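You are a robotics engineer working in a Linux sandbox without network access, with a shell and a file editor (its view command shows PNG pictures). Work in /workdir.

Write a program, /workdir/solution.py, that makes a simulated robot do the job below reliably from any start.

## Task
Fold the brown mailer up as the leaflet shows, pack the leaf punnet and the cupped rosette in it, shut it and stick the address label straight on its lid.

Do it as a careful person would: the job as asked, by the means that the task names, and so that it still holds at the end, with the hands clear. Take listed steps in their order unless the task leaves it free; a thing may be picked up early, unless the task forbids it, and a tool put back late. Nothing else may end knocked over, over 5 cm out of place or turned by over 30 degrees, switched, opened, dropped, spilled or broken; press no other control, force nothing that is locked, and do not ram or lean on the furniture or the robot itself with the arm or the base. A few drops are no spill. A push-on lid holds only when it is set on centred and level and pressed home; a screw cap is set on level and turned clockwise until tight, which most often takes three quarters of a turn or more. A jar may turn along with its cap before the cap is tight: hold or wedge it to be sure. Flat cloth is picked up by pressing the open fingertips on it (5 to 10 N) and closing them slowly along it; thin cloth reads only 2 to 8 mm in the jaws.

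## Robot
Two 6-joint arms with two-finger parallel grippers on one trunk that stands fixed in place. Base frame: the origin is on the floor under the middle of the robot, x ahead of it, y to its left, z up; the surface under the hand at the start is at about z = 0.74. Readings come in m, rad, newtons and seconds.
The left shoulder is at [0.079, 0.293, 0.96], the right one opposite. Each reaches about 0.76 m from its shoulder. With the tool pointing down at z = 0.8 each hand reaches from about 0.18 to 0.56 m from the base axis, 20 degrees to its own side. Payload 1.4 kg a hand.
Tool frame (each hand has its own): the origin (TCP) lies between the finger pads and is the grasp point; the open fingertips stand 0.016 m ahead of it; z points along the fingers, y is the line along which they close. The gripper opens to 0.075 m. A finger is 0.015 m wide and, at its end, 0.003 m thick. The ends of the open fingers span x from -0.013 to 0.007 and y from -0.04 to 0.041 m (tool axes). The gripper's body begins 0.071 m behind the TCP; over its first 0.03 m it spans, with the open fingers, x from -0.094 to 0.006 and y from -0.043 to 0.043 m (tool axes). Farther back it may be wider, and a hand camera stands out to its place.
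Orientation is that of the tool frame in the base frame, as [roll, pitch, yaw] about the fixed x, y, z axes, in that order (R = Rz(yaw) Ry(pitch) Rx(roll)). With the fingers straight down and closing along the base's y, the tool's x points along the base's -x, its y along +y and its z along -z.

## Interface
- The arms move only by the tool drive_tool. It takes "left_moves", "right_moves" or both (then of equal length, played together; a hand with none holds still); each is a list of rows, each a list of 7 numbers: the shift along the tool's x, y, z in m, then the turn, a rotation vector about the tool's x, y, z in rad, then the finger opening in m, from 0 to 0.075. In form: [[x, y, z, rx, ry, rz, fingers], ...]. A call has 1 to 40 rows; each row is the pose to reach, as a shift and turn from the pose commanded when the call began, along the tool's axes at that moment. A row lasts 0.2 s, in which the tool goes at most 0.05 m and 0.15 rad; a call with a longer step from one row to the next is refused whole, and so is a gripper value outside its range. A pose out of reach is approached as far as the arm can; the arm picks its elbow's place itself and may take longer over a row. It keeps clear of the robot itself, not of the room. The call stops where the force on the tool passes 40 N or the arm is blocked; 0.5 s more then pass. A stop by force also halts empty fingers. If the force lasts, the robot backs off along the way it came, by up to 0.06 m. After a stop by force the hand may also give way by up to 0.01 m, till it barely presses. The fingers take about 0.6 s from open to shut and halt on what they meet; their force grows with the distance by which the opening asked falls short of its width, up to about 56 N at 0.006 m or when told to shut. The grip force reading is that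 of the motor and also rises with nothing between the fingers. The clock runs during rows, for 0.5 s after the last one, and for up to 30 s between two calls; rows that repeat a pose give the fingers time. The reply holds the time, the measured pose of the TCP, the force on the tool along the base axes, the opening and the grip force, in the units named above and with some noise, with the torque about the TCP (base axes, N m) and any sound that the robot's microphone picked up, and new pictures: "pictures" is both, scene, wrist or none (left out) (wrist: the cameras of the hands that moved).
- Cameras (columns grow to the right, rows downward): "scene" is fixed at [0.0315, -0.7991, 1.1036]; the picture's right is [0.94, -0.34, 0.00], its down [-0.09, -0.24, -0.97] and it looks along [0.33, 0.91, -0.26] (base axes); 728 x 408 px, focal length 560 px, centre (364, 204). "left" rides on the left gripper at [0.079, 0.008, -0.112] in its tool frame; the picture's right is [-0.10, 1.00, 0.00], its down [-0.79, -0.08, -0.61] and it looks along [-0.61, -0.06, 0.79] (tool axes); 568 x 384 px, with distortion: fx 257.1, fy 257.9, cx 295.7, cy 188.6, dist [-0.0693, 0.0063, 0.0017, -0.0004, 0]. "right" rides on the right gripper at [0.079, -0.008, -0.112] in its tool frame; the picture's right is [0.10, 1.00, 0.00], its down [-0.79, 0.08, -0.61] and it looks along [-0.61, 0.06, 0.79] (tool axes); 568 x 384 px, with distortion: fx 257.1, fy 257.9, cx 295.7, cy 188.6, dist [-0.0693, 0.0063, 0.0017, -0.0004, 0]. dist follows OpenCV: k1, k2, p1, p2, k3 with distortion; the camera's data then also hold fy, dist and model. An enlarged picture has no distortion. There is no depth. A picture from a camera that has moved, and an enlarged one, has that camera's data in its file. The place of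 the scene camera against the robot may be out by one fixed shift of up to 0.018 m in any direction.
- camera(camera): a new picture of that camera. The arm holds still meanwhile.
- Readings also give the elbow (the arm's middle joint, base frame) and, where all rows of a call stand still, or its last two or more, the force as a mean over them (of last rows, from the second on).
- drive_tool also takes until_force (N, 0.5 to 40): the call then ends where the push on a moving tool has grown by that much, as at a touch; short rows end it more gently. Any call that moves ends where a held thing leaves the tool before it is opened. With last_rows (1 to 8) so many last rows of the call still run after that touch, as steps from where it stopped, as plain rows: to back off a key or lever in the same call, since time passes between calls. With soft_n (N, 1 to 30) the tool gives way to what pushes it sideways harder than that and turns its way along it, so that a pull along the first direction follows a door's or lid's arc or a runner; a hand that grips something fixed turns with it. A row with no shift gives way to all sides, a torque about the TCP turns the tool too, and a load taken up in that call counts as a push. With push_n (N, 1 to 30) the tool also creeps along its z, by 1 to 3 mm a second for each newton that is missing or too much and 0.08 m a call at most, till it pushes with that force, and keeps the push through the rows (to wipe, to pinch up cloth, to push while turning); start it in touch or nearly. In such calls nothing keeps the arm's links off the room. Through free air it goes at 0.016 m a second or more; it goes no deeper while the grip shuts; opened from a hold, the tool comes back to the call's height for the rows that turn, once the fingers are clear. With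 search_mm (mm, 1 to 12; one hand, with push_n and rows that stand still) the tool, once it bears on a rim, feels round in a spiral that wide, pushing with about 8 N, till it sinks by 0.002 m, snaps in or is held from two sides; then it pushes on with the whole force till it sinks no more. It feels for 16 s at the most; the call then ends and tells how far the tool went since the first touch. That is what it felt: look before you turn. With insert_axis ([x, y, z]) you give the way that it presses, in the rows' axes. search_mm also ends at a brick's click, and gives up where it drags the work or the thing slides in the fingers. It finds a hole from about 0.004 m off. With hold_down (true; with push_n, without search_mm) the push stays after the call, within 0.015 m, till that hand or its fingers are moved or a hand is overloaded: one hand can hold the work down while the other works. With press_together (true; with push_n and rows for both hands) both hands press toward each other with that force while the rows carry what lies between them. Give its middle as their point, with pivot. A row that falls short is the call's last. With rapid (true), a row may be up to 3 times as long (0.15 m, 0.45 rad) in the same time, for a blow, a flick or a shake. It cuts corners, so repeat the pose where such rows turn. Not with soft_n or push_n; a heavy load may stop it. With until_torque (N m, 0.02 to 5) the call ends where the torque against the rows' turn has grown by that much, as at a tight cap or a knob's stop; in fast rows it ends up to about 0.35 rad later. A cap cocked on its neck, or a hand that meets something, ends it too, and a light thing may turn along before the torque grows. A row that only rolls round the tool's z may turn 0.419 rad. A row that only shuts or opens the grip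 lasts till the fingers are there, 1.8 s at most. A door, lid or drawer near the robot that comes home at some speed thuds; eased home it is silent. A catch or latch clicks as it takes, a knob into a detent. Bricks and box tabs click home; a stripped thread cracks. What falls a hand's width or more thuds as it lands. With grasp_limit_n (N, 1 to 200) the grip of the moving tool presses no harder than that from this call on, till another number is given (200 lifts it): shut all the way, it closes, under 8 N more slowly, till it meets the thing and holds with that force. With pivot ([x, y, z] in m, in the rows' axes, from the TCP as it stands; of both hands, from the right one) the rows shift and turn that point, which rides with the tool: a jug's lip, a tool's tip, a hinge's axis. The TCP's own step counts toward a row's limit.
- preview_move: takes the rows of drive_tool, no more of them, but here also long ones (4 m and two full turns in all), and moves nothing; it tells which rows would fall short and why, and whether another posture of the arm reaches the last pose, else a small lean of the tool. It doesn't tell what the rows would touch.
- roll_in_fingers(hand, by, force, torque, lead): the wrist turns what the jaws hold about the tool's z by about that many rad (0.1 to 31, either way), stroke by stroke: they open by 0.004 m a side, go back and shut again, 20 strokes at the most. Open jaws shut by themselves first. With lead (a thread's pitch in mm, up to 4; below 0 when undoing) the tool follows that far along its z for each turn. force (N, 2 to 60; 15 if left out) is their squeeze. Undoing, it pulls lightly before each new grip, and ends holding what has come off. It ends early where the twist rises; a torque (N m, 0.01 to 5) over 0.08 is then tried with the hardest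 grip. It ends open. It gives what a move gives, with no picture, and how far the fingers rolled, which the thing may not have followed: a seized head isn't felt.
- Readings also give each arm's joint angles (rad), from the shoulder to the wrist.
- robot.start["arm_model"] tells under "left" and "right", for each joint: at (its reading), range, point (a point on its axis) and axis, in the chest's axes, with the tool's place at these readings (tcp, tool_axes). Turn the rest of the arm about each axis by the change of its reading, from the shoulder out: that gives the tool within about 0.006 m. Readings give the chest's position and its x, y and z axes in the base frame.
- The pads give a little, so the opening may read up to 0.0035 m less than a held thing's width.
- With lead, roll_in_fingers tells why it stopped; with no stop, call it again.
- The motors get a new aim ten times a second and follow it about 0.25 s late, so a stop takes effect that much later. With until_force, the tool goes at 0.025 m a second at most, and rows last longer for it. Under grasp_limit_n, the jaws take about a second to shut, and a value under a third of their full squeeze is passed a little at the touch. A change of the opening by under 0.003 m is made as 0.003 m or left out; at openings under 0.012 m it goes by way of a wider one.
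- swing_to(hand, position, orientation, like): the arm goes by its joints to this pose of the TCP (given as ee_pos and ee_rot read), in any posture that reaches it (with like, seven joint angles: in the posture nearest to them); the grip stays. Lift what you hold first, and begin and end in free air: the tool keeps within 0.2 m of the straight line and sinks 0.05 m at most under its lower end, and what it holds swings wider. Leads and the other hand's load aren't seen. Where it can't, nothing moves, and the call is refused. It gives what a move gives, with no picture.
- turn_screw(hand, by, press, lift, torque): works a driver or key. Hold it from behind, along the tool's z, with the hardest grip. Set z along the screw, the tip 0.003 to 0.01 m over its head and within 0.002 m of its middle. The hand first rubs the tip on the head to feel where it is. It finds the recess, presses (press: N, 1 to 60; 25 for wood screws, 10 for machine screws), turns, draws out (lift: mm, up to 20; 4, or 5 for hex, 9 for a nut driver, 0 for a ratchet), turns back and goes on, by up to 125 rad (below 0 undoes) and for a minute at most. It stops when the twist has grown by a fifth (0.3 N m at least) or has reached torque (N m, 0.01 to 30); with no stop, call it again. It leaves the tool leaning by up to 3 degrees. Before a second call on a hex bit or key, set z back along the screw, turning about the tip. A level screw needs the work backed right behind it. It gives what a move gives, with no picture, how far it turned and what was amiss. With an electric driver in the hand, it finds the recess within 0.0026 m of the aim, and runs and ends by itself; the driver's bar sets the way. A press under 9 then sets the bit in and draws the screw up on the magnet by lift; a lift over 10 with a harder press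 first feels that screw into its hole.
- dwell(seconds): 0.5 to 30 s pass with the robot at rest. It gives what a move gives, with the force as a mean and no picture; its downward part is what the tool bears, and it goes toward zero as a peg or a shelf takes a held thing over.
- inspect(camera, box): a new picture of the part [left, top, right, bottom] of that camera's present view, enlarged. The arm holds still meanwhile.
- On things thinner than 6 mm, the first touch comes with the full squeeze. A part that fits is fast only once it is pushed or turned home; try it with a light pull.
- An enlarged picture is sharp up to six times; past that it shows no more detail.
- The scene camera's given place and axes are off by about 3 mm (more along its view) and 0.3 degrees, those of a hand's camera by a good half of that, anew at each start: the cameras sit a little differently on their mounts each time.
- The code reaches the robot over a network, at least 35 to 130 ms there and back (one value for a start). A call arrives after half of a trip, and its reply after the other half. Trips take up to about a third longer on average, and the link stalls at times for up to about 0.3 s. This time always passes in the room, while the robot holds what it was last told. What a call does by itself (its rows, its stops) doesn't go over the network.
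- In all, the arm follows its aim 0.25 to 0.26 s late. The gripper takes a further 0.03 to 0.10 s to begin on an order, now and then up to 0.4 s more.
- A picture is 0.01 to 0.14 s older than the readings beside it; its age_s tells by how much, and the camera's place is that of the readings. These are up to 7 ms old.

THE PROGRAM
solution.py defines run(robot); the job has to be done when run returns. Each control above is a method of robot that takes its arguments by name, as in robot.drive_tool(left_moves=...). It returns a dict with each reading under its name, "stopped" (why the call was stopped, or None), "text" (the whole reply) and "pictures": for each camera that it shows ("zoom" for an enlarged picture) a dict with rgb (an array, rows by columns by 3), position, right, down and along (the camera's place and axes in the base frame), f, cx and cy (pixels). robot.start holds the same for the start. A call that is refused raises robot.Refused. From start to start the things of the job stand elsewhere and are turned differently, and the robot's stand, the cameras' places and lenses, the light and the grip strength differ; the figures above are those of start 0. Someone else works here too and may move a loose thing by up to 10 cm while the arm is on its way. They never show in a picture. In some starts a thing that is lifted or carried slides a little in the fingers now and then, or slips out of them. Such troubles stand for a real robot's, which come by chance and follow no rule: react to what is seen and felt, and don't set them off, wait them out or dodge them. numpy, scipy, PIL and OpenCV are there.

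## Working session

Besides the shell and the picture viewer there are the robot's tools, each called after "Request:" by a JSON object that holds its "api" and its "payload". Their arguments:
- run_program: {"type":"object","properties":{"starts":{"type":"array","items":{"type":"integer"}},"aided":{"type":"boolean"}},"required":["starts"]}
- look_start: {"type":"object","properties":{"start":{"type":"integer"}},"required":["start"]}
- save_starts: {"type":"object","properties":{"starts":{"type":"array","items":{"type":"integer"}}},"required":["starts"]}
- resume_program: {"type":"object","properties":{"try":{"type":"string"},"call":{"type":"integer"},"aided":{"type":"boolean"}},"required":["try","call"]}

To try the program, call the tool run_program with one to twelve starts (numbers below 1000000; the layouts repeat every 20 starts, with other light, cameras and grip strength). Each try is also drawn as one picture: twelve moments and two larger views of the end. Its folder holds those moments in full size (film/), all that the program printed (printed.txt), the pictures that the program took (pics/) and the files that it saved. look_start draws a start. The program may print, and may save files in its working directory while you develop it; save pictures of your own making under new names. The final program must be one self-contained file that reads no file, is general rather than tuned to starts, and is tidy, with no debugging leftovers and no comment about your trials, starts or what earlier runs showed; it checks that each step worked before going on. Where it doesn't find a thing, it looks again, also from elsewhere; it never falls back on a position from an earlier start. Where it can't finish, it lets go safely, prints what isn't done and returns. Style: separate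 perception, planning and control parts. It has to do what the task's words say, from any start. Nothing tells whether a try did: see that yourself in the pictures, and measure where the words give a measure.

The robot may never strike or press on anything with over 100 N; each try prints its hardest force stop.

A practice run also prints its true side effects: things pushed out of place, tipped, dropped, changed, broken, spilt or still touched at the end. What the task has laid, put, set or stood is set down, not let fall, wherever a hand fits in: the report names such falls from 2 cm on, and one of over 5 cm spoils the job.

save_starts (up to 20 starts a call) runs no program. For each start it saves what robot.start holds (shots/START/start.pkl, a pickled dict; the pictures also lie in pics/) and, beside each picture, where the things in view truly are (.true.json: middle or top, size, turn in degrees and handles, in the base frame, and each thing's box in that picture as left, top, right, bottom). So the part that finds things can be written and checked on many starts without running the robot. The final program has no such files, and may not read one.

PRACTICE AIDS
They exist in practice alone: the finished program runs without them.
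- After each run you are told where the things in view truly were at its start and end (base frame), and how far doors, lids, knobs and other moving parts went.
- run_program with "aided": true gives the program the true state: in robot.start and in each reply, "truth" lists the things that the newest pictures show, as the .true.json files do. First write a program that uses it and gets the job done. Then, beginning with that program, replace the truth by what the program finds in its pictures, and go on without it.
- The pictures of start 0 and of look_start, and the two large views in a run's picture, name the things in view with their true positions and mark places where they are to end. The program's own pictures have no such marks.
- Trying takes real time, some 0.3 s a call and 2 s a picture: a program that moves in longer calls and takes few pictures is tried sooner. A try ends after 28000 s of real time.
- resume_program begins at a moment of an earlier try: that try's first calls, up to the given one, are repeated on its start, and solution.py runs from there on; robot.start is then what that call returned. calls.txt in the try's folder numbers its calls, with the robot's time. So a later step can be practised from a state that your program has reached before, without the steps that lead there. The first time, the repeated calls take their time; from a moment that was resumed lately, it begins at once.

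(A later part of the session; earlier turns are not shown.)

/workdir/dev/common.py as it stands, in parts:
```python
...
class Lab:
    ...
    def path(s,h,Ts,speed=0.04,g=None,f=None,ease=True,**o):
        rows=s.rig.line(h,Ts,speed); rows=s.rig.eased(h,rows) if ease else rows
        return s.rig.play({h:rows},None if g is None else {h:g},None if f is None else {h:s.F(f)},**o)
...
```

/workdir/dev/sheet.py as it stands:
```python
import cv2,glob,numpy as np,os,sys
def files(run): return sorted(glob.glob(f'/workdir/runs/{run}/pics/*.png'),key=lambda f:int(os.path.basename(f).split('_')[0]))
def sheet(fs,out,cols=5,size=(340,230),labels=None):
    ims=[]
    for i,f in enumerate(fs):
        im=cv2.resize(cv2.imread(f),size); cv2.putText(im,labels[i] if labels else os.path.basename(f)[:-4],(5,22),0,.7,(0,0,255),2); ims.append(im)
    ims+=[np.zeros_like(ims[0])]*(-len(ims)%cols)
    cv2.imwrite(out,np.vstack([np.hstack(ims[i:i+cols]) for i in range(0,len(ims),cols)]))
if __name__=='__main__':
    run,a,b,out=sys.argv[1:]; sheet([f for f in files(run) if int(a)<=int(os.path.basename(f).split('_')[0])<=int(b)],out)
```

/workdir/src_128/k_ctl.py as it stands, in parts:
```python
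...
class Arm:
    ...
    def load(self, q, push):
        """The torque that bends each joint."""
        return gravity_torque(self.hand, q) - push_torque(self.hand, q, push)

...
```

View /tmp/f87.png

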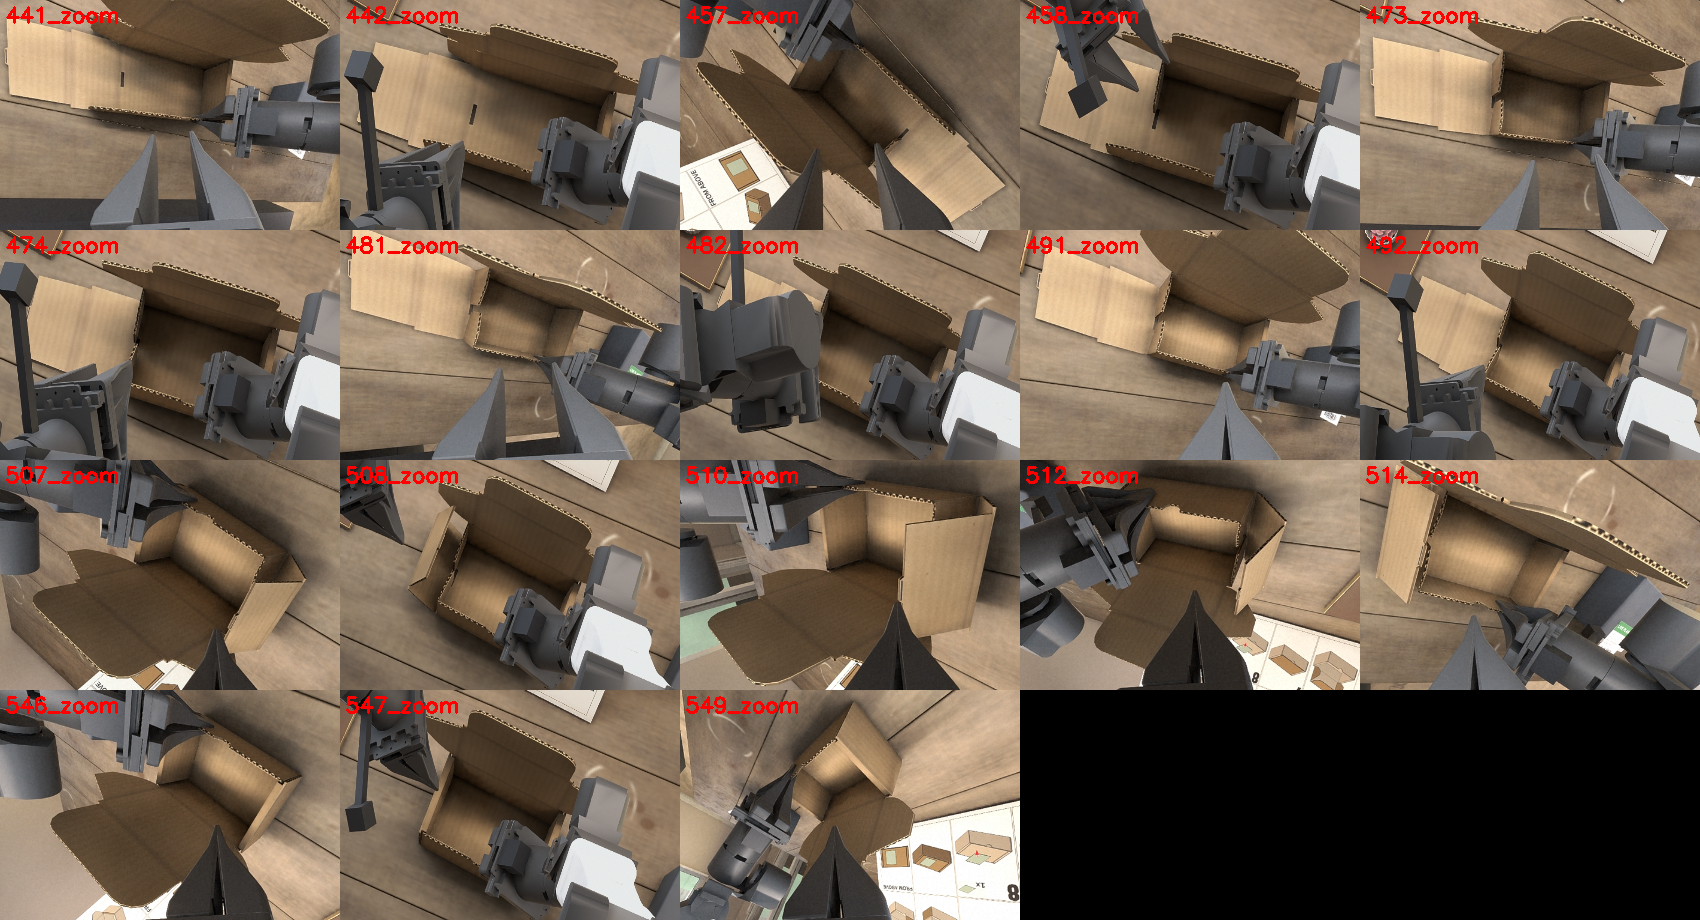

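```bash
cd /workdir; sed -n 30,258p src/k_ctl.py; cat src/j_label.py
```

```text
    def tool(self):
        """The true pose of the TCP."""
        return self.calibration.tool(self.joints, self.sense, self.load(self.joints, self.push))

    def load(self, q, push):
        """The torque that bends each joint."""
        return gravity_torque(self.hand, q) - push_torque(self.hand, q, push)

    def lead(self, q, push):
        """How far the commands must lie beyond the joints for a push."""
        return push_torque(self.hand, q, push) * (1 / STIFFNESS + self.calibration.sag)

    def tip(self):
        return apply(self.tool(), TIP)

    def balls(self):
        return arm_balls(self.hand, inverse(self.hand, self.tool()), self.width)

    def recalibrate(self, calibration):
        self.calibration = calibration
        self.goal = calibration.tool(self.aim, 0)

    def lag(self):
        """How far the fingertips have stayed from where they were sent."""
        return self.tip() - apply(self.goal, TIP)

    def margin(self, T):
        """How far the joints' readings would be from their limits at a pose."""
        q = self.calibration.joints(T)
        return joint_margin(q - self.calibration.error(q, 0))

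    def command_for(self, T, push):
        """The pose to command next so that the TCP truly goes to T and the fingertips push with that force."""
        q0 = self.calibration.joints(T)
        if joint_margin(q0) < -0.15:
            raise Trouble(f"the {self.hand} arm cannot reach that pose")
        aim = q0 - self.calibration.error(q0, 0)
        self.sense = np.clip(self.sense + (aim - self.aim) / 0.0015, -1, 1)
        self.aim, self.goal, self.push = aim, T, np.asarray(push, float)
        friction = FRICTION + FRICTION_PER_TORQUE * np.abs(self.load(q0, self.push))
        droop = gravity_torque(self.hand, q0) / STIFFNESS
        self.habit_slopes = np.c_[np.diag(self.sense * friction), np.diag(-droop), -droop] * HABIT_SPREAD
        q = aim + self.sense * (friction + self.calibration.values[6:12]) + self.habit_slopes @ self.habits + self.bias
        q += self.lead(q0, self.push)
        return forward(self.hand, np.clip(q, JOINT_LOW + 0.004, JOINT_HIGH - 0.004))

    def shortfall(self):
        """By how much each joint's reading falls short of its aim."""
        return self.aim + self.sense * self.calibration.values[6:12] - self.joints

    def learn(self):
        """At rest in free air: refit how much more friction and droop this arm has than is usual."""
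        needed = self.shortfall() + self.habit_slopes @ self.habits + self.bias
        if np.abs(self.shortfall()).max() < 2.5 * DEG:
            self.lessons.append(np.c_[self.habit_slopes, needed] / (0.25 * DEG))
            rows = np.vstack(self.lessons)
            self.habits = np.linalg.solve(rows[:, :-1].T @ rows[:, :-1] + np.eye(13), rows[:, :-1].T @ rows[:, -1])

    def trim(self, gain=1.0, limit=np.inf):
        """Lean the commands on by what the joints fell short."""
        short = self.shortfall()
        short[np.abs(short) < 0.0012] = 0
        back = (short * self.sense < 0) | (np.abs(self.sense) < 1)
        self.sense = np.where(back & (short != 0), np.sign(short), self.sense)
        self.bias = np.clip(self.bias + gain * np.where(back, 0, short), -limit, limit)

    def start_afresh(self):
        """Take the measured pose as the commanded one, as the robot does after a stop."""
        self.commanded, self.aim = forward(self.hand, self.joints), self.joints.copy()
        self.sense, self.bias, self.push = np.zeros(6), np.zeros(6), np.zeros(3)
        self.goal = self.tool()

    def update(self, reply):
        self.joints = inverse(self.hand, read_pose(reply, self.hand))
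        self.width, self.squeeze = reply[self.hand + "_grip_width"], reply[self.hand + "_grip_force"]


class Rig:
    """Moves the hands along true poses and takes pictures with true camera poses."""

    def __init__(self, robot):
        self.robot = robot
        self.arms = {h: Arm(h, robot.start) for h in HANDS}
        self.reply = robot.start
        self.lenses = {name: Picture(data) for name, data in robot.start["pictures"].items()}
        self.mounts = {hand: inv(read_pose(robot.start, hand)) @ self.lenses[hand].pose for hand in HANDS}
        self.fixed_cameras, self.clicks = [], 0

    def __getitem__(self, hand):
        return self.arms[hand]

    def play(self, tracks, openings=None, pushes=None, carrying=False, **options):
        """Run one true pose a row for each hand in `tracks`; shorter tracks wait at their end."""
        count = max(len(track) for track in tracks.values())
        commands = {}
        for hand, track in tracks.items():
            arm = self.arms[hand]
            widths = (openings or {}).get(hand, arm.opening)
            widths = list(np.atleast_1d(widths))
            forces = list(np.atleast_2d((pushes or {}).get(hand, arm.push)))
            rows = zip(*((list(items) + [items[-1]] * count)[:count] for items in (track, forces, widths)))
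            commands[hand] = [(arm.command_for(T, F), float(np.clip(w, 0, OPEN))) for T, F, w in rows]
        return self._drive(commands, carrying, options)

    def _drive(self, commands, carrying, options):
        while any(commands.values()):
            commands, moves = self._within_row_limits(commands), {}
            for hand, rows in commands.items():
                arm = self.arms[hand]
                back = inv(arm.commanded)
                moves[hand + "_moves"] = [[*map(float, untwist(back @ T)), w] for T, w in rows[:40]]
                arm.commanded, arm.opening = rows[:40][-1]
            self._take(self.robot.drive_tool(**moves, **options))
            text, done = self.reply["text"], 40
            let_go = re.search(r"stopped in row (\d+).*left the tool", text)
            if let_go and not carrying:
                count = len(next(iter(commands.values())))
                done = min(int(let_go[1]), count - 1)
                for hand, arm in self.arms.items():
                    commands.setdefault(hand, [(arm.commanded, arm.opening)] * count)
                    arm.commanded = read_pose(self.reply, hand)
            elif self.reply["stopped"] or "short" in text:
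                for hand in HANDS:
                    if self.reply["stopped"]:
                        self.arms[hand].start_afresh()
                    elif hand + " hand out of reach" in text:
                        self._anchor(hand)
                return False
            commands = {hand: rows[done:] for hand, rows in commands.items()}
        return True

    def _anchor(self, hand):
        """After a row fell short the commanded pose is unknown: make it the measured one."""
        self.arms[hand].start_afresh()
        with contextlib.suppress(self.robot.Refused):
            self._take(self.robot.swing_to(hand=hand, position=self.reply[hand + "_ee_pos"], orientation=self.reply[hand + "_ee_rot"]))

    def _within_row_limits(self, commands):
        last = {h: self.arms[h].commanded for h in commands}
        split = {h: [] for h in commands}
        for rows in zip(*commands.values()):
            steps = [untwist(inv(last[h]) @ T) for h, (T, _) in zip(commands, rows)]
            parts = int(max(max(np.linalg.norm(s[:3]) / 0.047, np.linalg.norm(s[3:]) / 0.14) for s in steps)) + 1
            for h, (T, width) in zip(commands, rows):
                split[h] += [(blend(last[h], T, k / parts, np.zeros(3)), width) for k in range(1, parts + 1)]
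                last[h] = T
        return split

    def _take(self, reply):
        self.reply = reply
        self.clicks += "heard: click" in reply["text"]
        for arm in self.arms.values():
            arm.update(reply)

    def line(self, hand, poses, speed):
        """Rows that take the fingertips straight through the given poses, at `speed` in m/s."""
        rows, last = [], self.arms[hand].goal
        for T in poses:
            way = np.linalg.norm(apply(T, TIP) - apply(last, TIP))
            turn = np.linalg.norm(to_rotvec(last[:3, :3].T @ T[:3, :3]))
            count = int(max(way / (0.2 * speed), turn / min(0.11, 1.2 * speed))) + 1
            rows += [blend(last, T, k / count) for k in range(1, count + 1)]
            last = T
        return rows

    def swing(self, hand, poses):
        """Rows that go through the given poses evenly in the joints, with a halt at each corner."""
        rows, last = [], inverse(hand, self.arms[hand].goal)
        for T in poses:
            q = inverse(hand, T)
            count = int(np.abs(q - last).max() / 0.08) + 1
            rows += rows[-1:] + [forward(hand, last + (q - last) * k / count) for k in range(1, count + 1)]
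            last = q
        return rows

    def eased(self, hand, rows):
        """The same rows with a gentle end."""
        before = rows[-2] if len(rows) > 1 else self.arms[hand].goal
        return rows[:-1] + [blend(before, rows[-1], t) for t in (0.6, 0.9, 1.0, 1.0)]

    def settle(self, hand, tolerance=0.0008, tries=4, limit=0.03):
        """Trim the commands till the fingertips are where they were sent."""
        arm = self.arms[hand]
        for _ in range(tries):
            if np.linalg.norm(arm.lag()) < tolerance:
                return True
            arm.trim(limit=limit)
            self.play({hand: [arm.goal] * 2})
        return np.linalg.norm(arm.lag()) < tolerance

    def grip(self, hand, opening, rows=4, **options):
        return self.play({hand: [self.arms[hand].goal] * rows}, {hand: opening}, **options)

    def pinch(self, hand):
        """Shut the jaws hard. They keep to the width that they first met, so on a thing that gives they are told anew."""
        self.grip(hand, 0, rows=5)
        for _ in range(3):
            if self.arms[hand].squeeze < 30:
                self.grip(hand, 0.0035, rows=3)
                self.grip(hand, 0, rows=5)

    def dwell(self, seconds):
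        self._take(self.robot.dwell(seconds=seconds))

    def look(self, camera, box=None):
        """A new picture, enlarged if a box is given, with the true pose of its camera."""
        if box is None:
            picture = Picture(self.robot.camera(camera=camera)["pictures"][camera])
        else:
            picture = Picture(self.robot.inspect(camera=camera, box=[int(b) for b in box])["pictures"]["zoom"])
        picture.hand = camera if camera in HANDS else None
        if picture.hand:
            arm = self.arms[camera]
            picture.joints, picture.sense, picture.load = arm.joints, arm.sense, arm.load(arm.joints, arm.push)
            picture.mount = inv(forward(camera, arm.joints)) @ picture.pose
        picture.pose = self.camera(camera).pose
        picture.hide(self.body())
        return picture

    def body(self):
        """The balls that hide things from the cameras."""
        return np.vstack([ARM_FEET, *(np.vstack([arm.balls(), moved_balls(arm.tool(), RAIL_BALLS)])
                                      for arm in self.arms.values())])

    def camera(self, name):
        """A camera's lens, at the pose that it now has."""
        camera = copy.copy(self.lenses[name])
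        if name in HANDS:
            camera.pose = self.arms[name].tool() @ self.arms[name].calibration.mount_error @ self.mounts[name]


# ======================================================================
# Planning: the label. Its frame has u to the right and v toward its heading, like the mailer's.
# ======================================================================

LABEL_PINCH, LABEL_PLACE, LABEL_JAWS = -23, 25, 0.056
SLOPE_COSTS = {33: 0, 42: 12, 51: 24}
ASKEW = level_pose(0, 0, 0, np.array([-7, 7]) * DEG)


def label_grips():
    """Poses of the TCP that pinch the label's overhanging end, in its frame; how it is then held; how awkward each is.

    The end bends up into the plane of the jaws, which takes away some of the skew.
    """
    skew, lean, roll = np.array(grid(np.arange(-30, 31, 5), np.arange(35, 61, 5), (0, 180))) * DEG
    bend = np.arctan2(np.cos(skew), np.tan(lean))

    def grips(skews, leans):
        return tip_pose(rot_z(skews) @ rot_x(leans) @ rot_z(roll) @ DOWN, [0, LABEL_PINCH * MM, 0])

    held = inv(grips(np.arcsin(np.cos(bend) * np.sin(skew)), np.pi / 2))
    return grips(skew, lean), held, (skew / (10 * DEG)) ** 2 + ((lean - 58 * DEG) / (8 * DEG)) ** 2


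def choose_label_grip(label, mailers, judge):
    """The best pose for taking the label and laying it, even if a little askew, on one of these mailers; how it is held; the cost."""
    def laying(mailer, slope):
        poses = np.concatenate([key.poses() for held in helds for turn in ASKEW for key in lay_label(mailer, held @ turn, slope)[::4]])
        return judge.cost(poses, 0, {}).reshape(len(helds), -1).sum(1) / 2 + SLOPE_COSTS[slope]

    grips, helds, cost = label_grips()
    cost = cost + 2 * np.max([judge.cost(label @ grips @ shift(-back * Z), LABEL_JAWS, {}) for back in (0, 0.025, 0.05)], axis=0)
    cost += np.min([laying(mailer, slope) for mailer in mailers for slope in SLOPE_COSTS], axis=0)
    return label @ grips[cost.argmin()], helds[cost.argmin()], cost.min()


def lay_label(mailer, held, slope=33):
    """Set the label's head on the lid and roll it down; `held` is its pose in the tool frame."""
    u, v, _ = apply(inv(held), TIP) / MM
    free = LABEL_SIZE[1] / 2 / MM - v

    def key(back, w, **options):
        return Key(mailer, "base", (LABEL_PLACE + u, v + free - back, LID_TOP + w),
                   ways=rot_x(-slope * DEG) @ held[:3, :3].T, **options)

    run, rise = free * np.cos(slope * DEG), free * np.sin(slope * DEG)
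    return [key(run, rise + 25), key(run, rise + 7, settle=True), key(run, rise - 1, rows=3, stop=True),
            key(np.sqrt(free ** 2 - 18 ** 2), 18, rows=5), key(free - 1, 6, rows=5, stop=True)]


def dab(mailer, u, v, force, ways=ANY_WAY):
    """Press a fingertip on a point of the label."""
    def key(w, push=0, **options):
        return Key(mailer, "base", (LABEL_PLACE + u, v, LID_TOP + w), (0, 0, -push), ways=ways, **options)

    return [key(12), key(1, rows=2), key(0, force, rows=2), key(0, force, rows=3), key(1, rows=2), key(12)]
```

```bash
cd /workdir; python3 dev/sheet.py 128_start87 290 390 /tmp/f87.png; python3 - <<'E'
import json,glob,os,numpy as np
for f in sorted(glob.glob('/workdir/runs/128_start87/pics/*.json')):
    n=int(os.path.basename(f).split('_')[0])
    if 290<=n<=390: print(n,np.round(json.load(open(f))['position'],3),end='; ')
E
echo; sed -n 270,345p runs/128_start87/calls.txt | awk '{printf "%s %s %s; ",$1,$2,substr($4,1,2)}'
```

```text
290 [ 0.283 -0.052  1.115]; 291 [ 0.107 -0.18   1.806]; 293 [ 0.219 -0.128  1.042]; 304 [ 0.334 -0.261  0.998]; 305 [ 0.107 -0.18   1.806]; 321 [ 0.346 -0.275  1.022]; 322 [ 0.107 -0.18   1.806]; 324 [ 0.396 -0.373  1.017]; 326 [ 0.256 -0.275  1.059]; 329 [ 0.378 -0.088  1.078]; 341 [ 0.324 -0.221  1.068]; 342 [ 0.107 -0.18   1.806]; 345 [ 0.319 -0.36   1.041]; 347 [ 0.257 -0.277  1.081]; 349 [ 0.379 -0.089  1.098]; 366 [ 0.366 -0.284  1.055]; 367 [ 0.107 -0.18   1.806]; 369 [ 0.444 -0.295  1.043]; 371 [ 0.209 -0.291  0.992]; 373 [ 0.416 -0.13   1.049]; 387 [ 0.324 -0.224  1.068]; 388 [ 0.107 -0.18   1.806]; 390 [ 0.317 -0.363  1.04 ]; 
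270 830.8 dr; 271 834.5 dr; 272 841.1 dw; 273 844.7 dr; 274 849.0 dr; 275 849.1 in; 276 849.3 in; 277 860.3 dr; 278 860.4 in; 279 867.0 dr; 280 867.1 in; 281 876.6 dr; 282 876.7 in; 283 897.8 dr; 284 898.8 dr; 285 900.8 dr; 286 901.8 dr; 287 902.8 dr; 288 903.8 dr; 289 904.8 dr; 290 907.0 dr; 291 911.6 dw; 292 914.6 dr; 293 918.6 dr; 294 918.7 in; 295 918.8 in; 296 923.1 dr; 297 923.2 in; 298 927.8 dr; 299 927.9 in; 300 936.1 dr; 301 936.2 in; 302 945.0 dr; 303 946.0 dr; 304 947.0 dr; 305 951.5 dr; 306 954.1 dr; 307 955.9 dr; 308 957.5 dr; 309 959.6 dr; 310 961.6 dr; 311 962.8 dr; 312 964.4 dr; 313 965.8 dr; 314 968.4 dr; 315 970.0 dr; 316 977.2 dr; 317 977.3 in; 318 977.5 in; 319 985.3 dr; 320 985.4 in; 321 993.1 dr; 322 993.2 in; 323 1000.9 dr; 324 1001.0 in; 325 1019.1 dr; 326 1026.4 dr; 327 1027.4 dr; 328 1028.4 dr; 329 1030.5 dr; 330 1031.5 dr; 331 1032.5 dr; 332 1033.5 dr; 333 1035.8 dr; 334 1040.4 dw; 335 1043.3 dr; 336 1047.3 dr; 337 1047.4 in; 338 1047.5 in; 339 1052.2 dr; 340 1052.3 in; 341 1058.4 dr; 342 1062.7 dr; 343 1065.3 dr; 344 1067.6 dr; 345 1069.2 dr; 
```

View /tmp/f87.png

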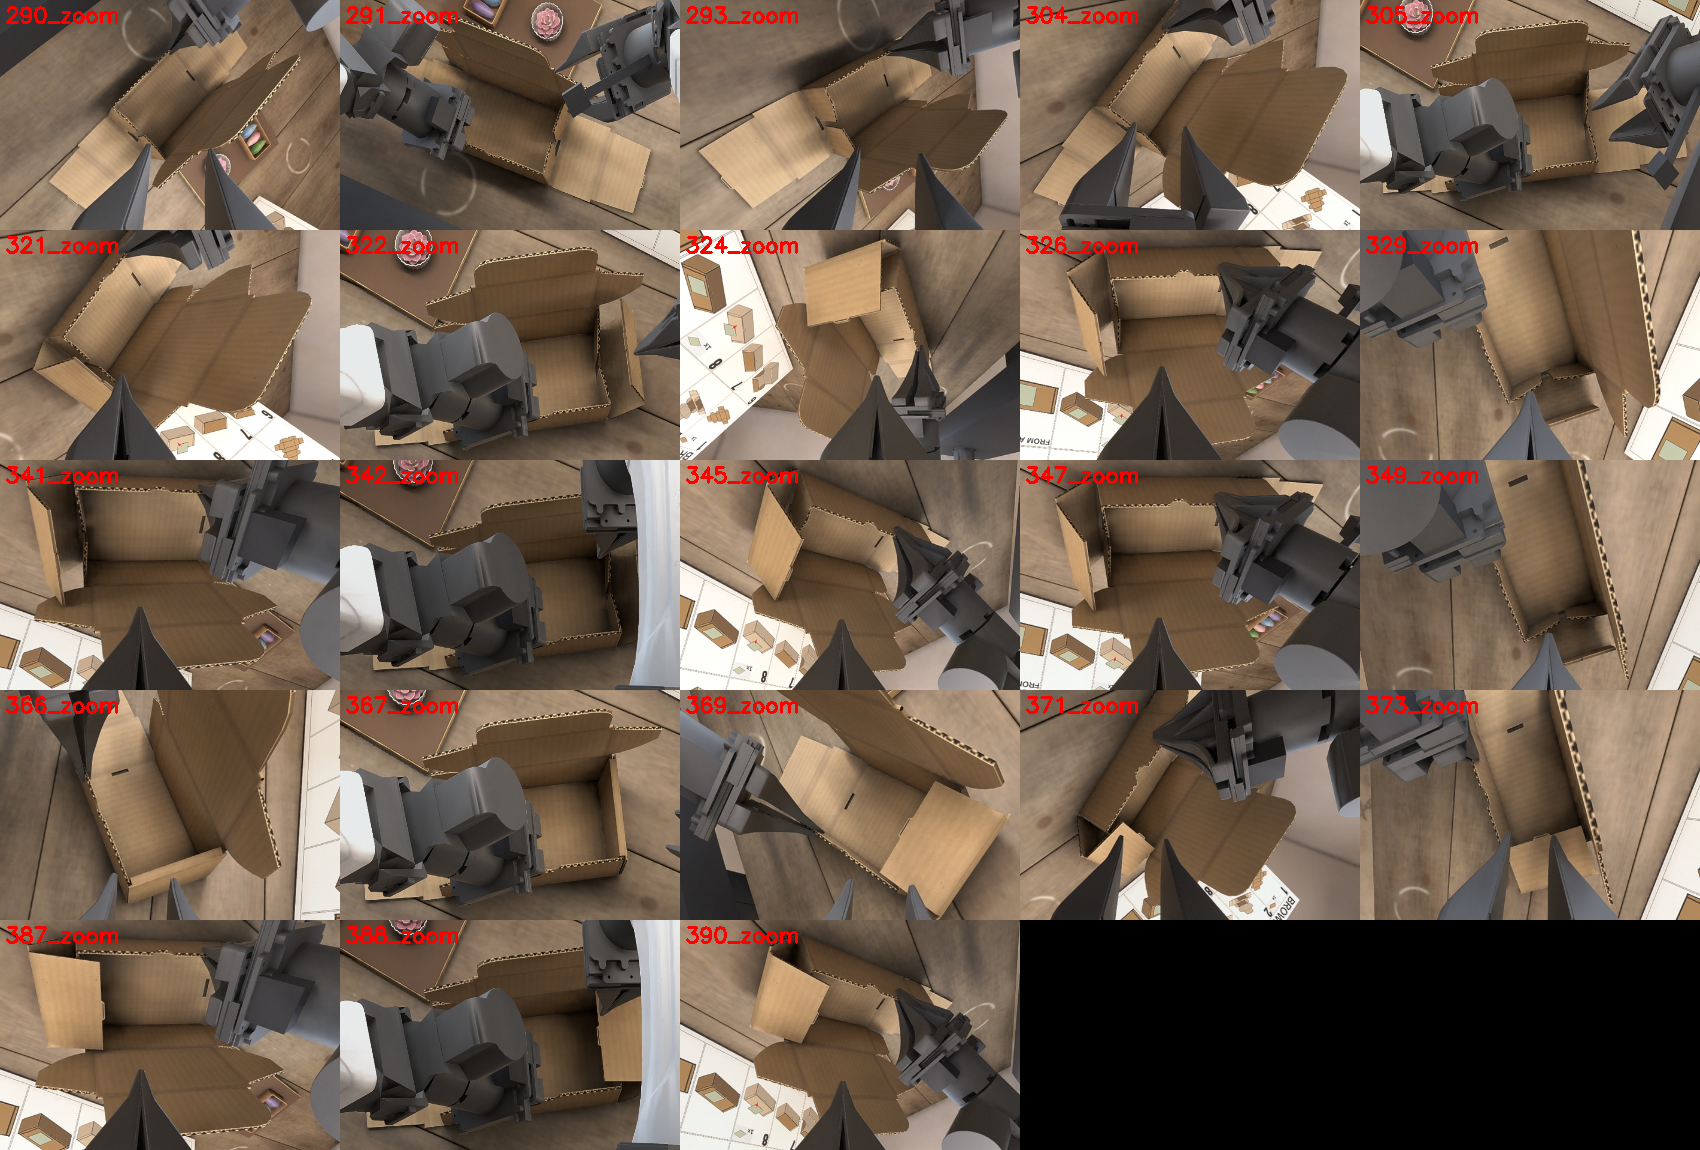

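Request:
{"api": "run_program", "payload": {"starts": [94,95,96,97,98,99,100,101,102,103]}}

```text
start 94: the program ran to its end; ended at 2148 s after 786 calls; force stops 0; side effects: none; picture: runs/129_start94/film.png
truly, at the start (base frame, m): brown mailer middle [0.237, 0.1, 0.741], turned -102.0 degrees; leaf punnet middle [0.42, 0.359, 0.76], turned 9.0 degrees; brown mailer inside top [0.241, 0.099, 0.743], turned -102.0 degrees; cupped rosette middle [0.405, 0.458, 0.763], turned 9.0 degrees; address label middle [0.33, -0.283, 0.815], turned -123.0 degrees; brown mailer right back ear middle [0.292, -0.016, 0.741], turned to 0.0 degrees (shut 90.0, open 0.0); brown mailer right outer wall middle [0.212, -0.013, 0.741], turned to -0.0 degrees (shut 90.0, open 0.0); brown mailer right wall top middle [0.205, -0.047, 0.741], turned to -0.0 degrees (shut 90.0, open 0.0); brown mailer right lid wing middle [0.372, -0.027, 0.741], turned to 0.0 degrees (shut 90.0, open 0.0); brown mailer back wall middle [0.315, 0.083, 0.741], turned to -0.0 degrees (shut 90.0, open 0.0); brown mailer right inner wall middle [0.198, -0.08, 0.741], turned to -0.0 degrees (shut 90.0, open 0.0); brown mailer right front ear middle [0.138, 0.017, 0.741], turned to -0.0 degrees (shut 90.0, open 0.0); brown mailer lid middle [0.392, 0.066, 0.741], turned to -0.0 degrees (shut 90.0, open 0.0); brown mailer left inner wall middle [0.276, 0.279, 0.741], turned to -0.0 degrees (shut 90.0, open 0.0); brown mailer left wall top middle [0.268, 0.246, 0.741], turned to -0.0 degrees (shut 90.0, open 0.0); brown mailer left outer wall middle [0.261, 0.212, 0.741], turned to -0.0 degrees (shut 90.0, open 0.0)
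truly, at the end (base frame, m): brown mailer middle [0.396, 0.015, 0.741], turned -108.0 degrees; leaf punnet middle [0.389, -0.012, 0.751], turned -18.0 degrees; cupped rosette middle [0.416, 0.046, 0.754], turned 51.0 degrees; address label middle [0.389, -0.01, 0.804], turned -108.0 degrees; label feeder middle [0.37, -0.308, 0.777], turned -123.0 degrees; small brown potting board middle [0.412, 0.408, 0.746], turned 9.0 degrees; brown mailer left wall top middle [0.421, 0.091, 0.805], turned to 87.9 degrees (shut 90.0, open 0.0); brown mailer left front ear middle [0.394, 0.1, 0.772], turned to 89.4 degrees (shut 90.0, open 0.0); brown mailer right wall top middle [0.371, -0.062, 0.804], turned to 92.0 degrees (shut 90.0, open 0.0); brown mailer left outer wall middle [0.422, 0.094, 0.773], turned to 89.6 degrees (shut 90.0, open 0.0); brown mailer left inner wall middle [0.42, 0.087, 0.774], turned to 91.4 degrees (shut 90.0, open 0.0); brown mailer left lid wing middle [0.42, 0.081, 0.779], turned to 94.4 degrees (shut 90.0, open 0.0); brown mailer right outer wall middle [0.37, -0.065, 0.773], turned to 89.6 degrees (shut 90.0, open 0.0); brown mailer left back ear middle [0.447, 0.082, 0.771], turned to 89.4 degrees (shut 90.0, open 0.0); brown mailer right inner wall middle [0.372, -0.058, 0.774], turned to 87.4 degrees (shut 90.0, open 0.0); brown mailer right lid wing middle [0.376, -0.053, 0.779], turned to 92.5 degrees (shut 90.0, open 0.0)
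truly, parts that move: brown mailer right back ear turns from 90 (shut) to 0 (open) degrees: 0 at the start, -23.7 to 154.3 on the way, 89.4 at the end; brown mailer right outer wall turns from 90 (shut) to 0 (open) degrees: -0 at the start, -0 to 90.4 on the way, 89.6 at the end; brown mailer right wall top turns from 90 (shut) to 0 (open) degrees: -0 at the start, -0.2 to 99.6 on the way, 92 at the end; brown mailer right lid wing turns from 90 (shut) to 0 (open) degrees: 0 at the start, 0 to 154.9 on the way, 92.5 at the end; brown mailer back wall turns from 90 (shut) to 0 (open) degrees: -0 at the start, -0 to 146.5 on the way, 91.2 at the end; brown mailer right inner wall turns from 90 (shut) to 0 (open) degrees: -0 at the start, -0 to 98.4 on the way, 87.4 at the end; brown mailer right front ear turns from 90 (shut) to 0 (open) degrees: -0 at the start, -0.1 to 157.1 on the way, 89.4 at the end; brown mailer lid turns from 90 (shut) to 0 (open) degrees: -0 at the start, -8.1 to 91.5 on the way, 91.5 at the end
packing the rosette: the rosette is no longer there; looking again

start 95: the program ran to its end; ended at 2232 s after 790 calls; force stops 0; side effects: none; picture: runs/129_start95/film.png
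truly, at the start (base frame, m): brown mailer middle [0.374, -0.067, 0.741], turned -73.0 degrees; leaf punnet middle [0.522, 0.281, 0.76], turned 178.0 degrees; brown mailer inside top [0.378, -0.066, 0.743], turned -73.0 degrees; cupped rosette middle [0.518, 0.181, 0.763], turned 178.0 degrees; address label middle [0.427, -0.359, 0.815], turned -126.0 degrees; brown mailer right front ear middle [0.328, -0.187, 0.741], turned to -0.0 degrees (shut 90.0, open 0.0); brown mailer right outer wall middle [0.408, -0.177, 0.741], turned to -0.0 degrees (shut 90.0, open 0.0); brown mailer right wall top middle [0.418, -0.211, 0.741], turned to -0.0 degrees (shut 90.0, open 0.0); brown mailer right inner wall middle [0.428, -0.243, 0.741], turned to -0.0 degrees (shut 90.0, open 0.0); brown mailer front wall middle [0.297, -0.091, 0.741], turned to 0.0 degrees (shut 90.0, open 0.0); brown mailer right back ear middle [0.479, -0.141, 0.741], turned to 0.0 degrees (shut 90.0, open 0.0); brown mailer back wall middle [0.451, -0.044, 0.741], turned to -0.0 degrees (shut 90.0, open 0.0); label feeder middle [0.465, -0.387, 0.777], turned -126.0 degrees; brown mailer left front ear middle [0.269, 0.007, 0.741], turned to -0.0 degrees (shut 90.0, open 0.0); brown mailer right lid wing middle [0.554, -0.112, 0.741], turned to 0.0 degrees (shut 90.0, open 0.0); brown mailer left outer wall middle [0.341, 0.043, 0.741], turned to -0.0 degrees (shut 90.0, open 0.0)
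truly, at the end (base frame, m): brown mailer middle [0.372, 0.004, 0.741], turned -97.0 degrees; leaf punnet middle [0.371, -0.021, 0.751], turned 174.0 degrees; brown mailer inside top [0.375, 0.003, 0.743], turned -97.0 degrees; cupped rosette middle [0.384, 0.04, 0.754], turned 98.0 degrees; address label middle [0.374, -0.022, 0.804], turned -98.0 degrees; label feeder middle [0.465, -0.386, 0.777], turned -126.0 degrees; brown mailer left wall top middle [0.382, 0.084, 0.804], turned to 94.0 degrees (shut 90.0, open 0.0); small brown potting board middle [0.52, 0.231, 0.746], turned 178.0 degrees; brown mailer right wall top middle [0.361, -0.076, 0.805], turned to 82.2 degrees (shut 90.0, open 0.0); brown mailer left front ear middle [0.354, 0.087, 0.772], turned to 89.4 degrees (shut 90.0, open 0.0); brown mailer left outer wall middle [0.382, 0.087, 0.773], turned to 89.6 degrees (shut 90.0, open 0.0); brown mailer left inner wall middle [0.381, 0.08, 0.773], turned to 85.3 degrees (shut 90.0, open 0.0); brown mailer right outer wall middle [0.361, -0.079, 0.773], turned to 89.6 degrees (shut 90.0, open 0.0); brown mailer left lid wing middle [0.382, 0.074, 0.779], turned to 93.4 degrees (shut 90.0, open 0.0); brown mailer right inner wall middle [0.362, -0.072, 0.775], turned to 97.1 degrees (shut 90.0, open 0.0); brown mailer right back ear middle [0.388, -0.079, 0.771], turned to 89.4 degrees (shut 90.0, open 0.0)
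truly, parts that move: brown mailer right front ear turns from 90 (shut) to 0 (open) degrees: -0 at the start, -1.9 to 160.7 on the way, 89.4 at the end; brown mailer right outer wall turns from 90 (shut) to 0 (open) degrees: -0 at the start, -0 to 90.4 on the way, 89.6 at the end; brown mailer right wall top turns from 90 (shut) to 0 (open) degrees: -0 at the start, -0.2 to 99.4 on the way, 82.2 at the end; brown mailer right inner wall turns from 90 (shut) to 0 (open) degrees: -0 at the start, -0 to 109.1 on the way, 97.1 at the end; brown mailer front wall turns from 90 (shut) to 0 (open) degrees: 0 at the start, 0 to 101.7 on the way, 89.2 at the end; brown mailer right back ear turns from 90 (shut) to 0 (open) degrees: 0 at the start, -29.8 to 147 on the way, 89.4 at the end; brown mailer back wall turns from 90 (shut) to 0 (open) degrees: -0 at the start, -0 to 148.8 on the way, 91.2 at the end; brown mailer left front ear turns from 90 (shut) to 0 (open) degrees: -0 at the start, -4.5 to 158.2 on the way, 89.4 at the end

start 96: the program ran to its end; ended at 1990 s after 708 calls; force stops 0; side effects: none; picture: runs/129_start96/film.png
truly, at the start (base frame, m): brown mailer middle [0.291, -0.104, 0.741], turned -85.0 degrees; leaf punnet middle [0.411, 0.218, 0.76], turned -26.0 degrees; brown mailer inside top [0.295, -0.103, 0.743], turned -85.0 degrees; cupped rosette middle [0.454, 0.308, 0.763], turned -26.0 degrees; address label middle [0.336, -0.424, 0.815], turned -81.0 degrees; brown mailer left inner wall middle [0.274, 0.079, 0.741], turned to -0.0 degrees (shut 90.0, open 0.0); brown mailer left wall top middle [0.277, 0.045, 0.741], turned to -0.0 degrees (shut 90.0, open 0.0); brown mailer right outer wall middle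 [0.302, -0.218, 0.741], turned to -0.0 degrees (shut 90.0, open 0.0); brown mailer left outer wall middle [0.28, 0.011, 0.741], turned to -0.0 degrees (shut 90.0, open 0.0); brown mailer right front ear middle [0.222, -0.212, 0.741], turned to -0.0 degrees (shut 90.0, open 0.0); brown mailer right wall top middle [0.305, -0.253, 0.741], turned to -0.0 degrees (shut 90.0, open 0.0); brown mailer right back ear middle [0.379, -0.197, 0.741], turned to 0.0 degrees (shut 90.0, open 0.0); brown mailer front wall middle [0.211, -0.111, 0.741], turned to 0.0 degrees (shut 90.0, open 0.0); brown mailer back wall middle [0.371, -0.096, 0.741], turned to -0.0 degrees (shut 90.0, open 0.0); brown mailer left front ear middle [0.203, -0.01, 0.741], turned to -0.0 degrees (shut 90.0, open 0.0); brown mailer right inner wall middle [0.308, -0.287, 0.741], turned to -0.0 degrees (shut 90.0, open 0.0)
truly, at the end (base frame, m): leaf punnet middle [0.402, -0.044, 0.751], turned 17.0 degrees; cupped rosette middle [0.39, 0.021, 0.754], turned 72.0 degrees; address label middle [0.4, -0.043, 0.804], turned -73.0 degrees; label feeder middle [0.382, -0.416, 0.777], turned -81.0 degrees; small brown potting board middle [0.432, 0.263, 0.746], turned -26.0 degrees; brown mailer right wall top middle [0.415, -0.092, 0.805], turned to 87.7 degrees (shut 90.0, open 0.0); brown mailer right front ear middle [0.388, -0.101, 0.772], turned to 89.5 degrees (shut 90.0, open 0.0); brown mailer right outer wall middle [0.416, -0.095, 0.773], turned to 89.6 degrees (shut 90.0, open 0.0); brown mailer right inner wall middle [0.414, -0.089, 0.774], turned to 91.7 degrees (shut 90.0, open 0.0); brown mailer left wall top middle [0.366, 0.061, 0.804], turned to 93.6 degrees (shut 90.0, open 0.0);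 brown mailer right lid wing middle [0.414, -0.083, 0.779], turned to 91.6 degrees (shut 90.0, open 0.0); brown mailer left outer wall middle [0.365, 0.064, 0.773], turned to 89.6 degrees (shut 90.0, open 0.0); brown mailer left back ear middle [0.392, 0.069, 0.771], turned to 89.4 degrees (shut 90.0, open 0.0); brown mailer left inner wall middle [0.367, 0.057, 0.773], turned to 85.7 degrees (shut 90.0, open 0.0); brown mailer left lid wing middle [0.371, 0.052, 0.779], turned to 92.9 degrees (shut 90.0, open 0.0); brown mailer lid middle [0.391, -0.016, 0.802], turned to 91.5 degrees (shut 90.0, open 0.0)
truly, parts that move: brown mailer left inner wall turns from 90 (shut) to 0 (open) degrees: -0 at the start, -0.6 to 104.4 on the way, 85.7 at the end; brown mailer left wall top turns from 90 (shut) to 0 (open) degrees: -0 at the start, -0.7 to 98.9 on the way, 93.6 at the end; brown mailer right outer wall turns from 90 (shut) to 0 (open) degrees: -0 at the start, -0.1 to 90.5 on the way, 89.6 at the end; brown mailer left outer wall turns from 90 (shut) to 0 (open) degrees: -0 at the start, -0 to 90.6 on the way, 89.6 at the end; brown mailer right front ear turns from 90 (shut) to 0 (open) degrees: -0 at the start, -6.2 to 157.1 on the way, 89.5 at the end; brown mailer right wall top turns from 90 (shut) to 0 (open) degrees: -0 at the start, -0.2 to 99.4 on the way, 87.7 at the end; brown mailer right back ear turns from 90 (shut) to 0 (open) degrees: 0 at the start, -25.3 to 156.3 on the way, 89.4 at the end; brown mailer front wall turns from 90 (shut) to 0 (open) degrees: 0 at the start, 0 to 97.7 on the way, 89.2 at the end

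start 97: the program ran to its end; ended at 2168 s after 790 calls; force stops 0; side effects: none; picture: runs/129_start97/film.png
truly, at the start (base frame, m): brown mailer middle [0.401, -0.072, 0.741], turned -105.0 degrees; leaf punnet middle [0.43, 0.344, 0.76], turned -99.0 degrees; brown mailer inside top [0.405, -0.073, 0.743], turned -105.0 degrees; cupped rosette middle [0.528, 0.328, 0.763], turned -99.0 degrees; address label middle [0.436, -0.326, 0.815], turned -116.0 degrees; brown mailer right front ear middle [0.299, -0.15, 0.741], turned to -0.0 degrees (shut 90.0, open 0.0); brown mailer front wall middle [0.323, -0.052, 0.741], turned to 0.0 degrees (shut 90.0, open 0.0); brown mailer right outer wall middle [0.371, -0.184, 0.741], turned to -0.0 degrees (shut 90.0, open 0.0); brown mailer right wall top middle [0.363, -0.217, 0.741], turned to -0.0 degrees (shut 90.0, open 0.0); brown mailer right inner wall middle [0.354, -0.25, 0.741], turned to -0.0 degrees (shut 90.0, open 0.0); brown mailer right back ear middle [0.451, -0.19, 0.741], turned to 0.0 degrees (shut 90.0, open 0.0); brown mailer back wall middle [0.479, -0.093, 0.741], turned to -0.0 degrees (shut 90.0, open 0.0); brown mailer left front ear middle [0.35, 0.046, 0.741], turned to -0.0 degrees (shut 90.0, open 0.0); brown mailer left outer wall middle [0.43, 0.039, 0.741], turned to -0.0 degrees (shut 90.0, open 0.0); brown mailer left back ear middle [0.503, 0.006, 0.741], turned to 0.0 degrees (shut 90.0, open 0.0); brown mailer right lid wing middle [0.53, -0.205, 0.741], turned to 0.0 degrees (shut 90.0, open 0.0)
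truly, at the end (base frame, m): brown mailer middle [0.386, -0.001, 0.741], turned -102.0 degrees; leaf punnet middle [0.382, -0.03, 0.751], turned 169.0 degrees; cupped rosette middle [0.398, 0.035, 0.754], turned -33.0 degrees; address label middle [0.381, -0.029, 0.804], turned -103.0 degrees; label feeder middle [0.479, -0.346, 0.777], turned -116.0 degrees; small brown potting board middle [0.479, 0.336, 0.746], turned -99.0 degrees; brown mailer right wall top middle [0.369, -0.079, 0.804], turned to 94.4 degrees (shut 90.0, open 0.0); brown mailer left wall top middle [0.402, 0.078, 0.805], turned to 84.0 degrees (shut 90.0, open 0.0); brown mailer left front ear middle [0.375, 0.084, 0.772], turned to 89.4 degrees (shut 90.0, open 0.0); brown mailer right outer wall middle [0.368, -0.082, 0.773], turned to 89.6 degrees (shut 90.0, open 0.0); brown mailer left outer wall middle [0.403, 0.081, 0.773], turned to 89.6 degrees (shut 90.0, open 0.0); brown mailer right back ear middle [0.396, -0.084, 0.771], turned to 89.4 degrees (shut 90.0, open 0.0); brown mailer left inner wall middle [0.401, 0.074, 0.775], turned to 95.3 degrees (shut 90.0, open 0.0); brown mailer right inner wall middle [0.37, -0.075, 0.773], turned to 85.0 degrees (shut 90.0, open 0.0); brown mailer right lid wing middle [0.373, -0.07, 0.779], turned to 93.2 degrees (shut 90.0, open 0.0); brown mailer left lid wing middle [0.402, 0.069, 0.779], turned to 92.1 degrees (shut 90.0, open 0.0)
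truly, parts that move: brown mailer right front ear turns from 90 (shut) to 0 (open) degrees: -0 at the start, -6 to 159.2 on the way, 89.4 at the end; brown mailer front wall turns from 90 (shut) to 0 (open) degrees: 0 at the start, 0 to 96.8 on the way, 89.2 at the end; brown mailer right outer wall turns from 90 (shut) to 0 (open) degrees: -0 at the start, -0.6 to 90.5 on the way, 89.6 at the end; brown mailer right wall top turns from 90 (shut) to 0 (open) degrees: -0 at the start, -0.4 to 99.1 on the way, 94.4 at the end; brown mailer right inner wall turns from 90 (shut) to 0 (open) degrees: -0 at the start, -0.2 to 110.4 on the way, 85 at the end; brown mailer right back ear turns from 90 (shut) to 0 (open) degrees: 0 at the start, -33.4 to 154 on the way, 89.4 at the end; brown mailer back wall turns from 90 (shut) to 0 (open) degrees: -0 at the start, -0 to 149.6 on the way, 91.2 at the end; brown mailer left front ear turns from 90 (shut) to 0 (open) degrees: -0 at the start, -1.4 to 169.9 on the way, 89.4 at the end

start 98: the program ran to its end; ended at 2229 s after 829 calls; force stops 0; side effects: none; picture: runs/129_start98/film.png
truly, at the start (base frame, m): brown mailer middle [0.255, 0.098, 0.741], turned -87.0 degrees; leaf punnet middle [0.408, 0.406, 0.76], turned 63.0 degrees; brown mailer inside top [0.259, 0.098, 0.743], turned -87.0 degrees; cupped rosette middle [0.319, 0.451, 0.763], turned 63.0 degrees; address label middle [0.303, -0.256, 0.815], turned -101.0 degrees; brown mailer right outer wall middle [0.26, -0.017, 0.741], turned to -0.0 degrees (shut 90.0, open 0.0); brown mailer right wall top middle [0.262, -0.052, 0.741], turned to -0.0 degrees (shut 90.0, open 0.0); brown mailer right back ear middle [0.338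, 0.0, 0.741], turned to 0.0 degrees (shut 90.0, open 0.0); brown mailer right inner wall middle [0.263, -0.086, 0.741], turned to -0.0 degrees (shut 90.0, open 0.0); brown mailer right front ear middle [0.181, -0.007, 0.741], turned to -0.0 degrees (shut 90.0, open 0.0); brown mailer back wall middle [0.336, 0.101, 0.741], turned to -0.0 degrees (shut 90.0, open 0.0); brown mailer front wall middle [0.175, 0.094, 0.741], turned to 0.0 degrees (shut 90.0, open 0.0); brown mailer right lid wing middle [0.418, 0.01, 0.741], turned to 0.0 degrees (shut 90.0, open 0.0); brown mailer left inner wall middle [0.247, 0.281, 0.741], turned to -0.0 degrees (shut 90.0, open 0.0); brown mailer left wall top middle [0.248, 0.247, 0.741], turned to -0.0 degrees (shut 90.0, open 0.0); brown mailer lid middle [0.414, 0.105, 0.741], turned to -0.0 degrees (shut 90.0, open 0.0)
truly, at the end (base frame, m): brown mailer middle [0.383, 0.02, 0.741], turned -101.0 degrees; leaf punnet middle [0.381, -0.012, 0.751], turned -11.0 degrees; cupped rosette middle [0.399, 0.053, 0.754], turned 110.0 degrees; address label middle [0.381, -0.004, 0.804], turned -102.0 degrees; label feeder middle [0.35, -0.265, 0.777], turned -102.0 degrees; small brown potting board middle [0.363, 0.428, 0.746], turned 63.0 degrees; brown mailer left wall top middle [0.399, 0.098, 0.805], turned to 88.8 degrees (shut 90.0, open 0.0); brown mailer left front ear middle [0.371, 0.104, 0.772], turned to 89.4 degrees (shut 90.0, open 0.0); brown mailer left outer wall middle [0.399, 0.102, 0.773], turned to 89.6 degrees (shut 90.0, open 0.0); brown mailer right wall top middle [0.367, -0.059, 0.804], turned to 94.5 degrees (shut 90.0, open 0.0); brown mailer left inner wall middle [0.398, 0.095, 0.774], turned to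 90.5 degrees (shut 90.0, open 0.0); brown mailer left lid wing middle [0.399, 0.09, 0.779], turned to 90.5 degrees (shut 90.0, open 0.0); brown mailer left back ear middle [0.425, 0.093, 0.771], turned to 89.4 degrees (shut 90.0, open 0.0); brown mailer right outer wall middle [0.366, -0.062, 0.773], turned to 89.6 degrees (shut 90.0, open 0.0); brown mailer right inner wall middle [0.368, -0.055, 0.773], turned to 84.8 degrees (shut 90.0, open 0.0); brown mailer right lid wing middle [0.371, -0.05, 0.779], turned to 92.8 degrees (shut 90.0, open 0.0)
truly, parts that move: brown mailer right outer wall turns from 90 (shut) to 0 (open) degrees: -0 at the start, -0 to 90.5 on the way, 89.6 at the end; brown mailer right wall top turns from 90 (shut) to 0 (open) degrees: -0 at the start, -0.4 to 99.4 on the way, 94.5 at the end; brown mailer right back ear turns from 90 (shut) to 0 (open) degrees: 0 at the start, -24.2 to 156.5 on the way, 89.4 at the end; brown mailer right inner wall turns from 90 (shut) to 0 (open) degrees: -0 at the start, -0 to 98.8 on the way, 84.8 at the end; brown mailer right front ear turns from 90 (shut) to 0 (open) degrees: -0 at the start, -6.1 to 155.9 on the way, 89.4 at the end; brown mailer back wall turns from 90 (shut) to 0 (open) degrees: -0 at the start, -0 to 146.6 on the way, 91.2 at the end; brown mailer front wall turns from 90 (shut) to 0 (open) degrees: 0 at the start, 0 to 95.6 on the way, 89.2 at the end; brown mailer right lid wing turns from 90 (shut) to 0 (open) degrees: 0 at the start, 0 to 157.4 on the way, 92.8 at the end

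start 99: the program ran to its end; ended at 3552 s after 1307 calls; force stops 0; side effects: none; picture: runs/129_start99/film.png
truly, at the start (base frame, m): brown mailer middle [0.342, -0.13, 0.741], turned -58.0 degrees; leaf punnet middle [0.397, 0.168, 0.76], turned 30.0 degrees; brown mailer inside top [0.345, -0.128, 0.743], turned -58.0 degrees; cupped rosette middle [0.346, 0.254, 0.763], turned 30.0 degrees; address label middle [0.412, -0.417, 0.815], turned -115.0 degrees; brown mailer right front ear middle [0.329, -0.258, 0.741], turned to -0.0 degrees (shut 90.0, open 0.0); brown mailer front wall middle [0.274, -0.173, 0.741], turned to 0.0 degrees (shut 90.0, open 0.0); brown mailer right outer wall middle [0.403, -0.227, 0.741], turned to -0.0 degrees (shut 90.0, open 0.0); brown mailer right wall top middle [0.421, -0.257, 0.741], turned to -0.0 degrees (shut 90.0, open 0.0); brown mailer left back ear middle [0.354, -0.002, 0.741], turned to 0.0 degrees (shut 90.0, open 0.0); brown mailer left inner wall middle [0.244, 0.026, 0.741], turned to -0.0 degrees (shut 90.0, open 0.0); brown mailer left wall top middle [0.262, -0.003, 0.741], turned to -0.0 degrees (shut 90.0, open 0.0); small brown potting board middle [0.371, 0.211, 0.746], turned 30.0 degrees; brown mailer left lid wing middle [0.426, 0.035, 0.741], turned to 0.0 degrees (shut 90.0, open 0.0); brown mailer right inner wall middle [0.44, -0.285, 0.741], turned to -0.0 degrees (shut 90.0, open 0.0); brown mailer left outer wall middle [0.28, -0.032, 0.741], turned to -0.0 degrees (shut 90.0, open 0.0)
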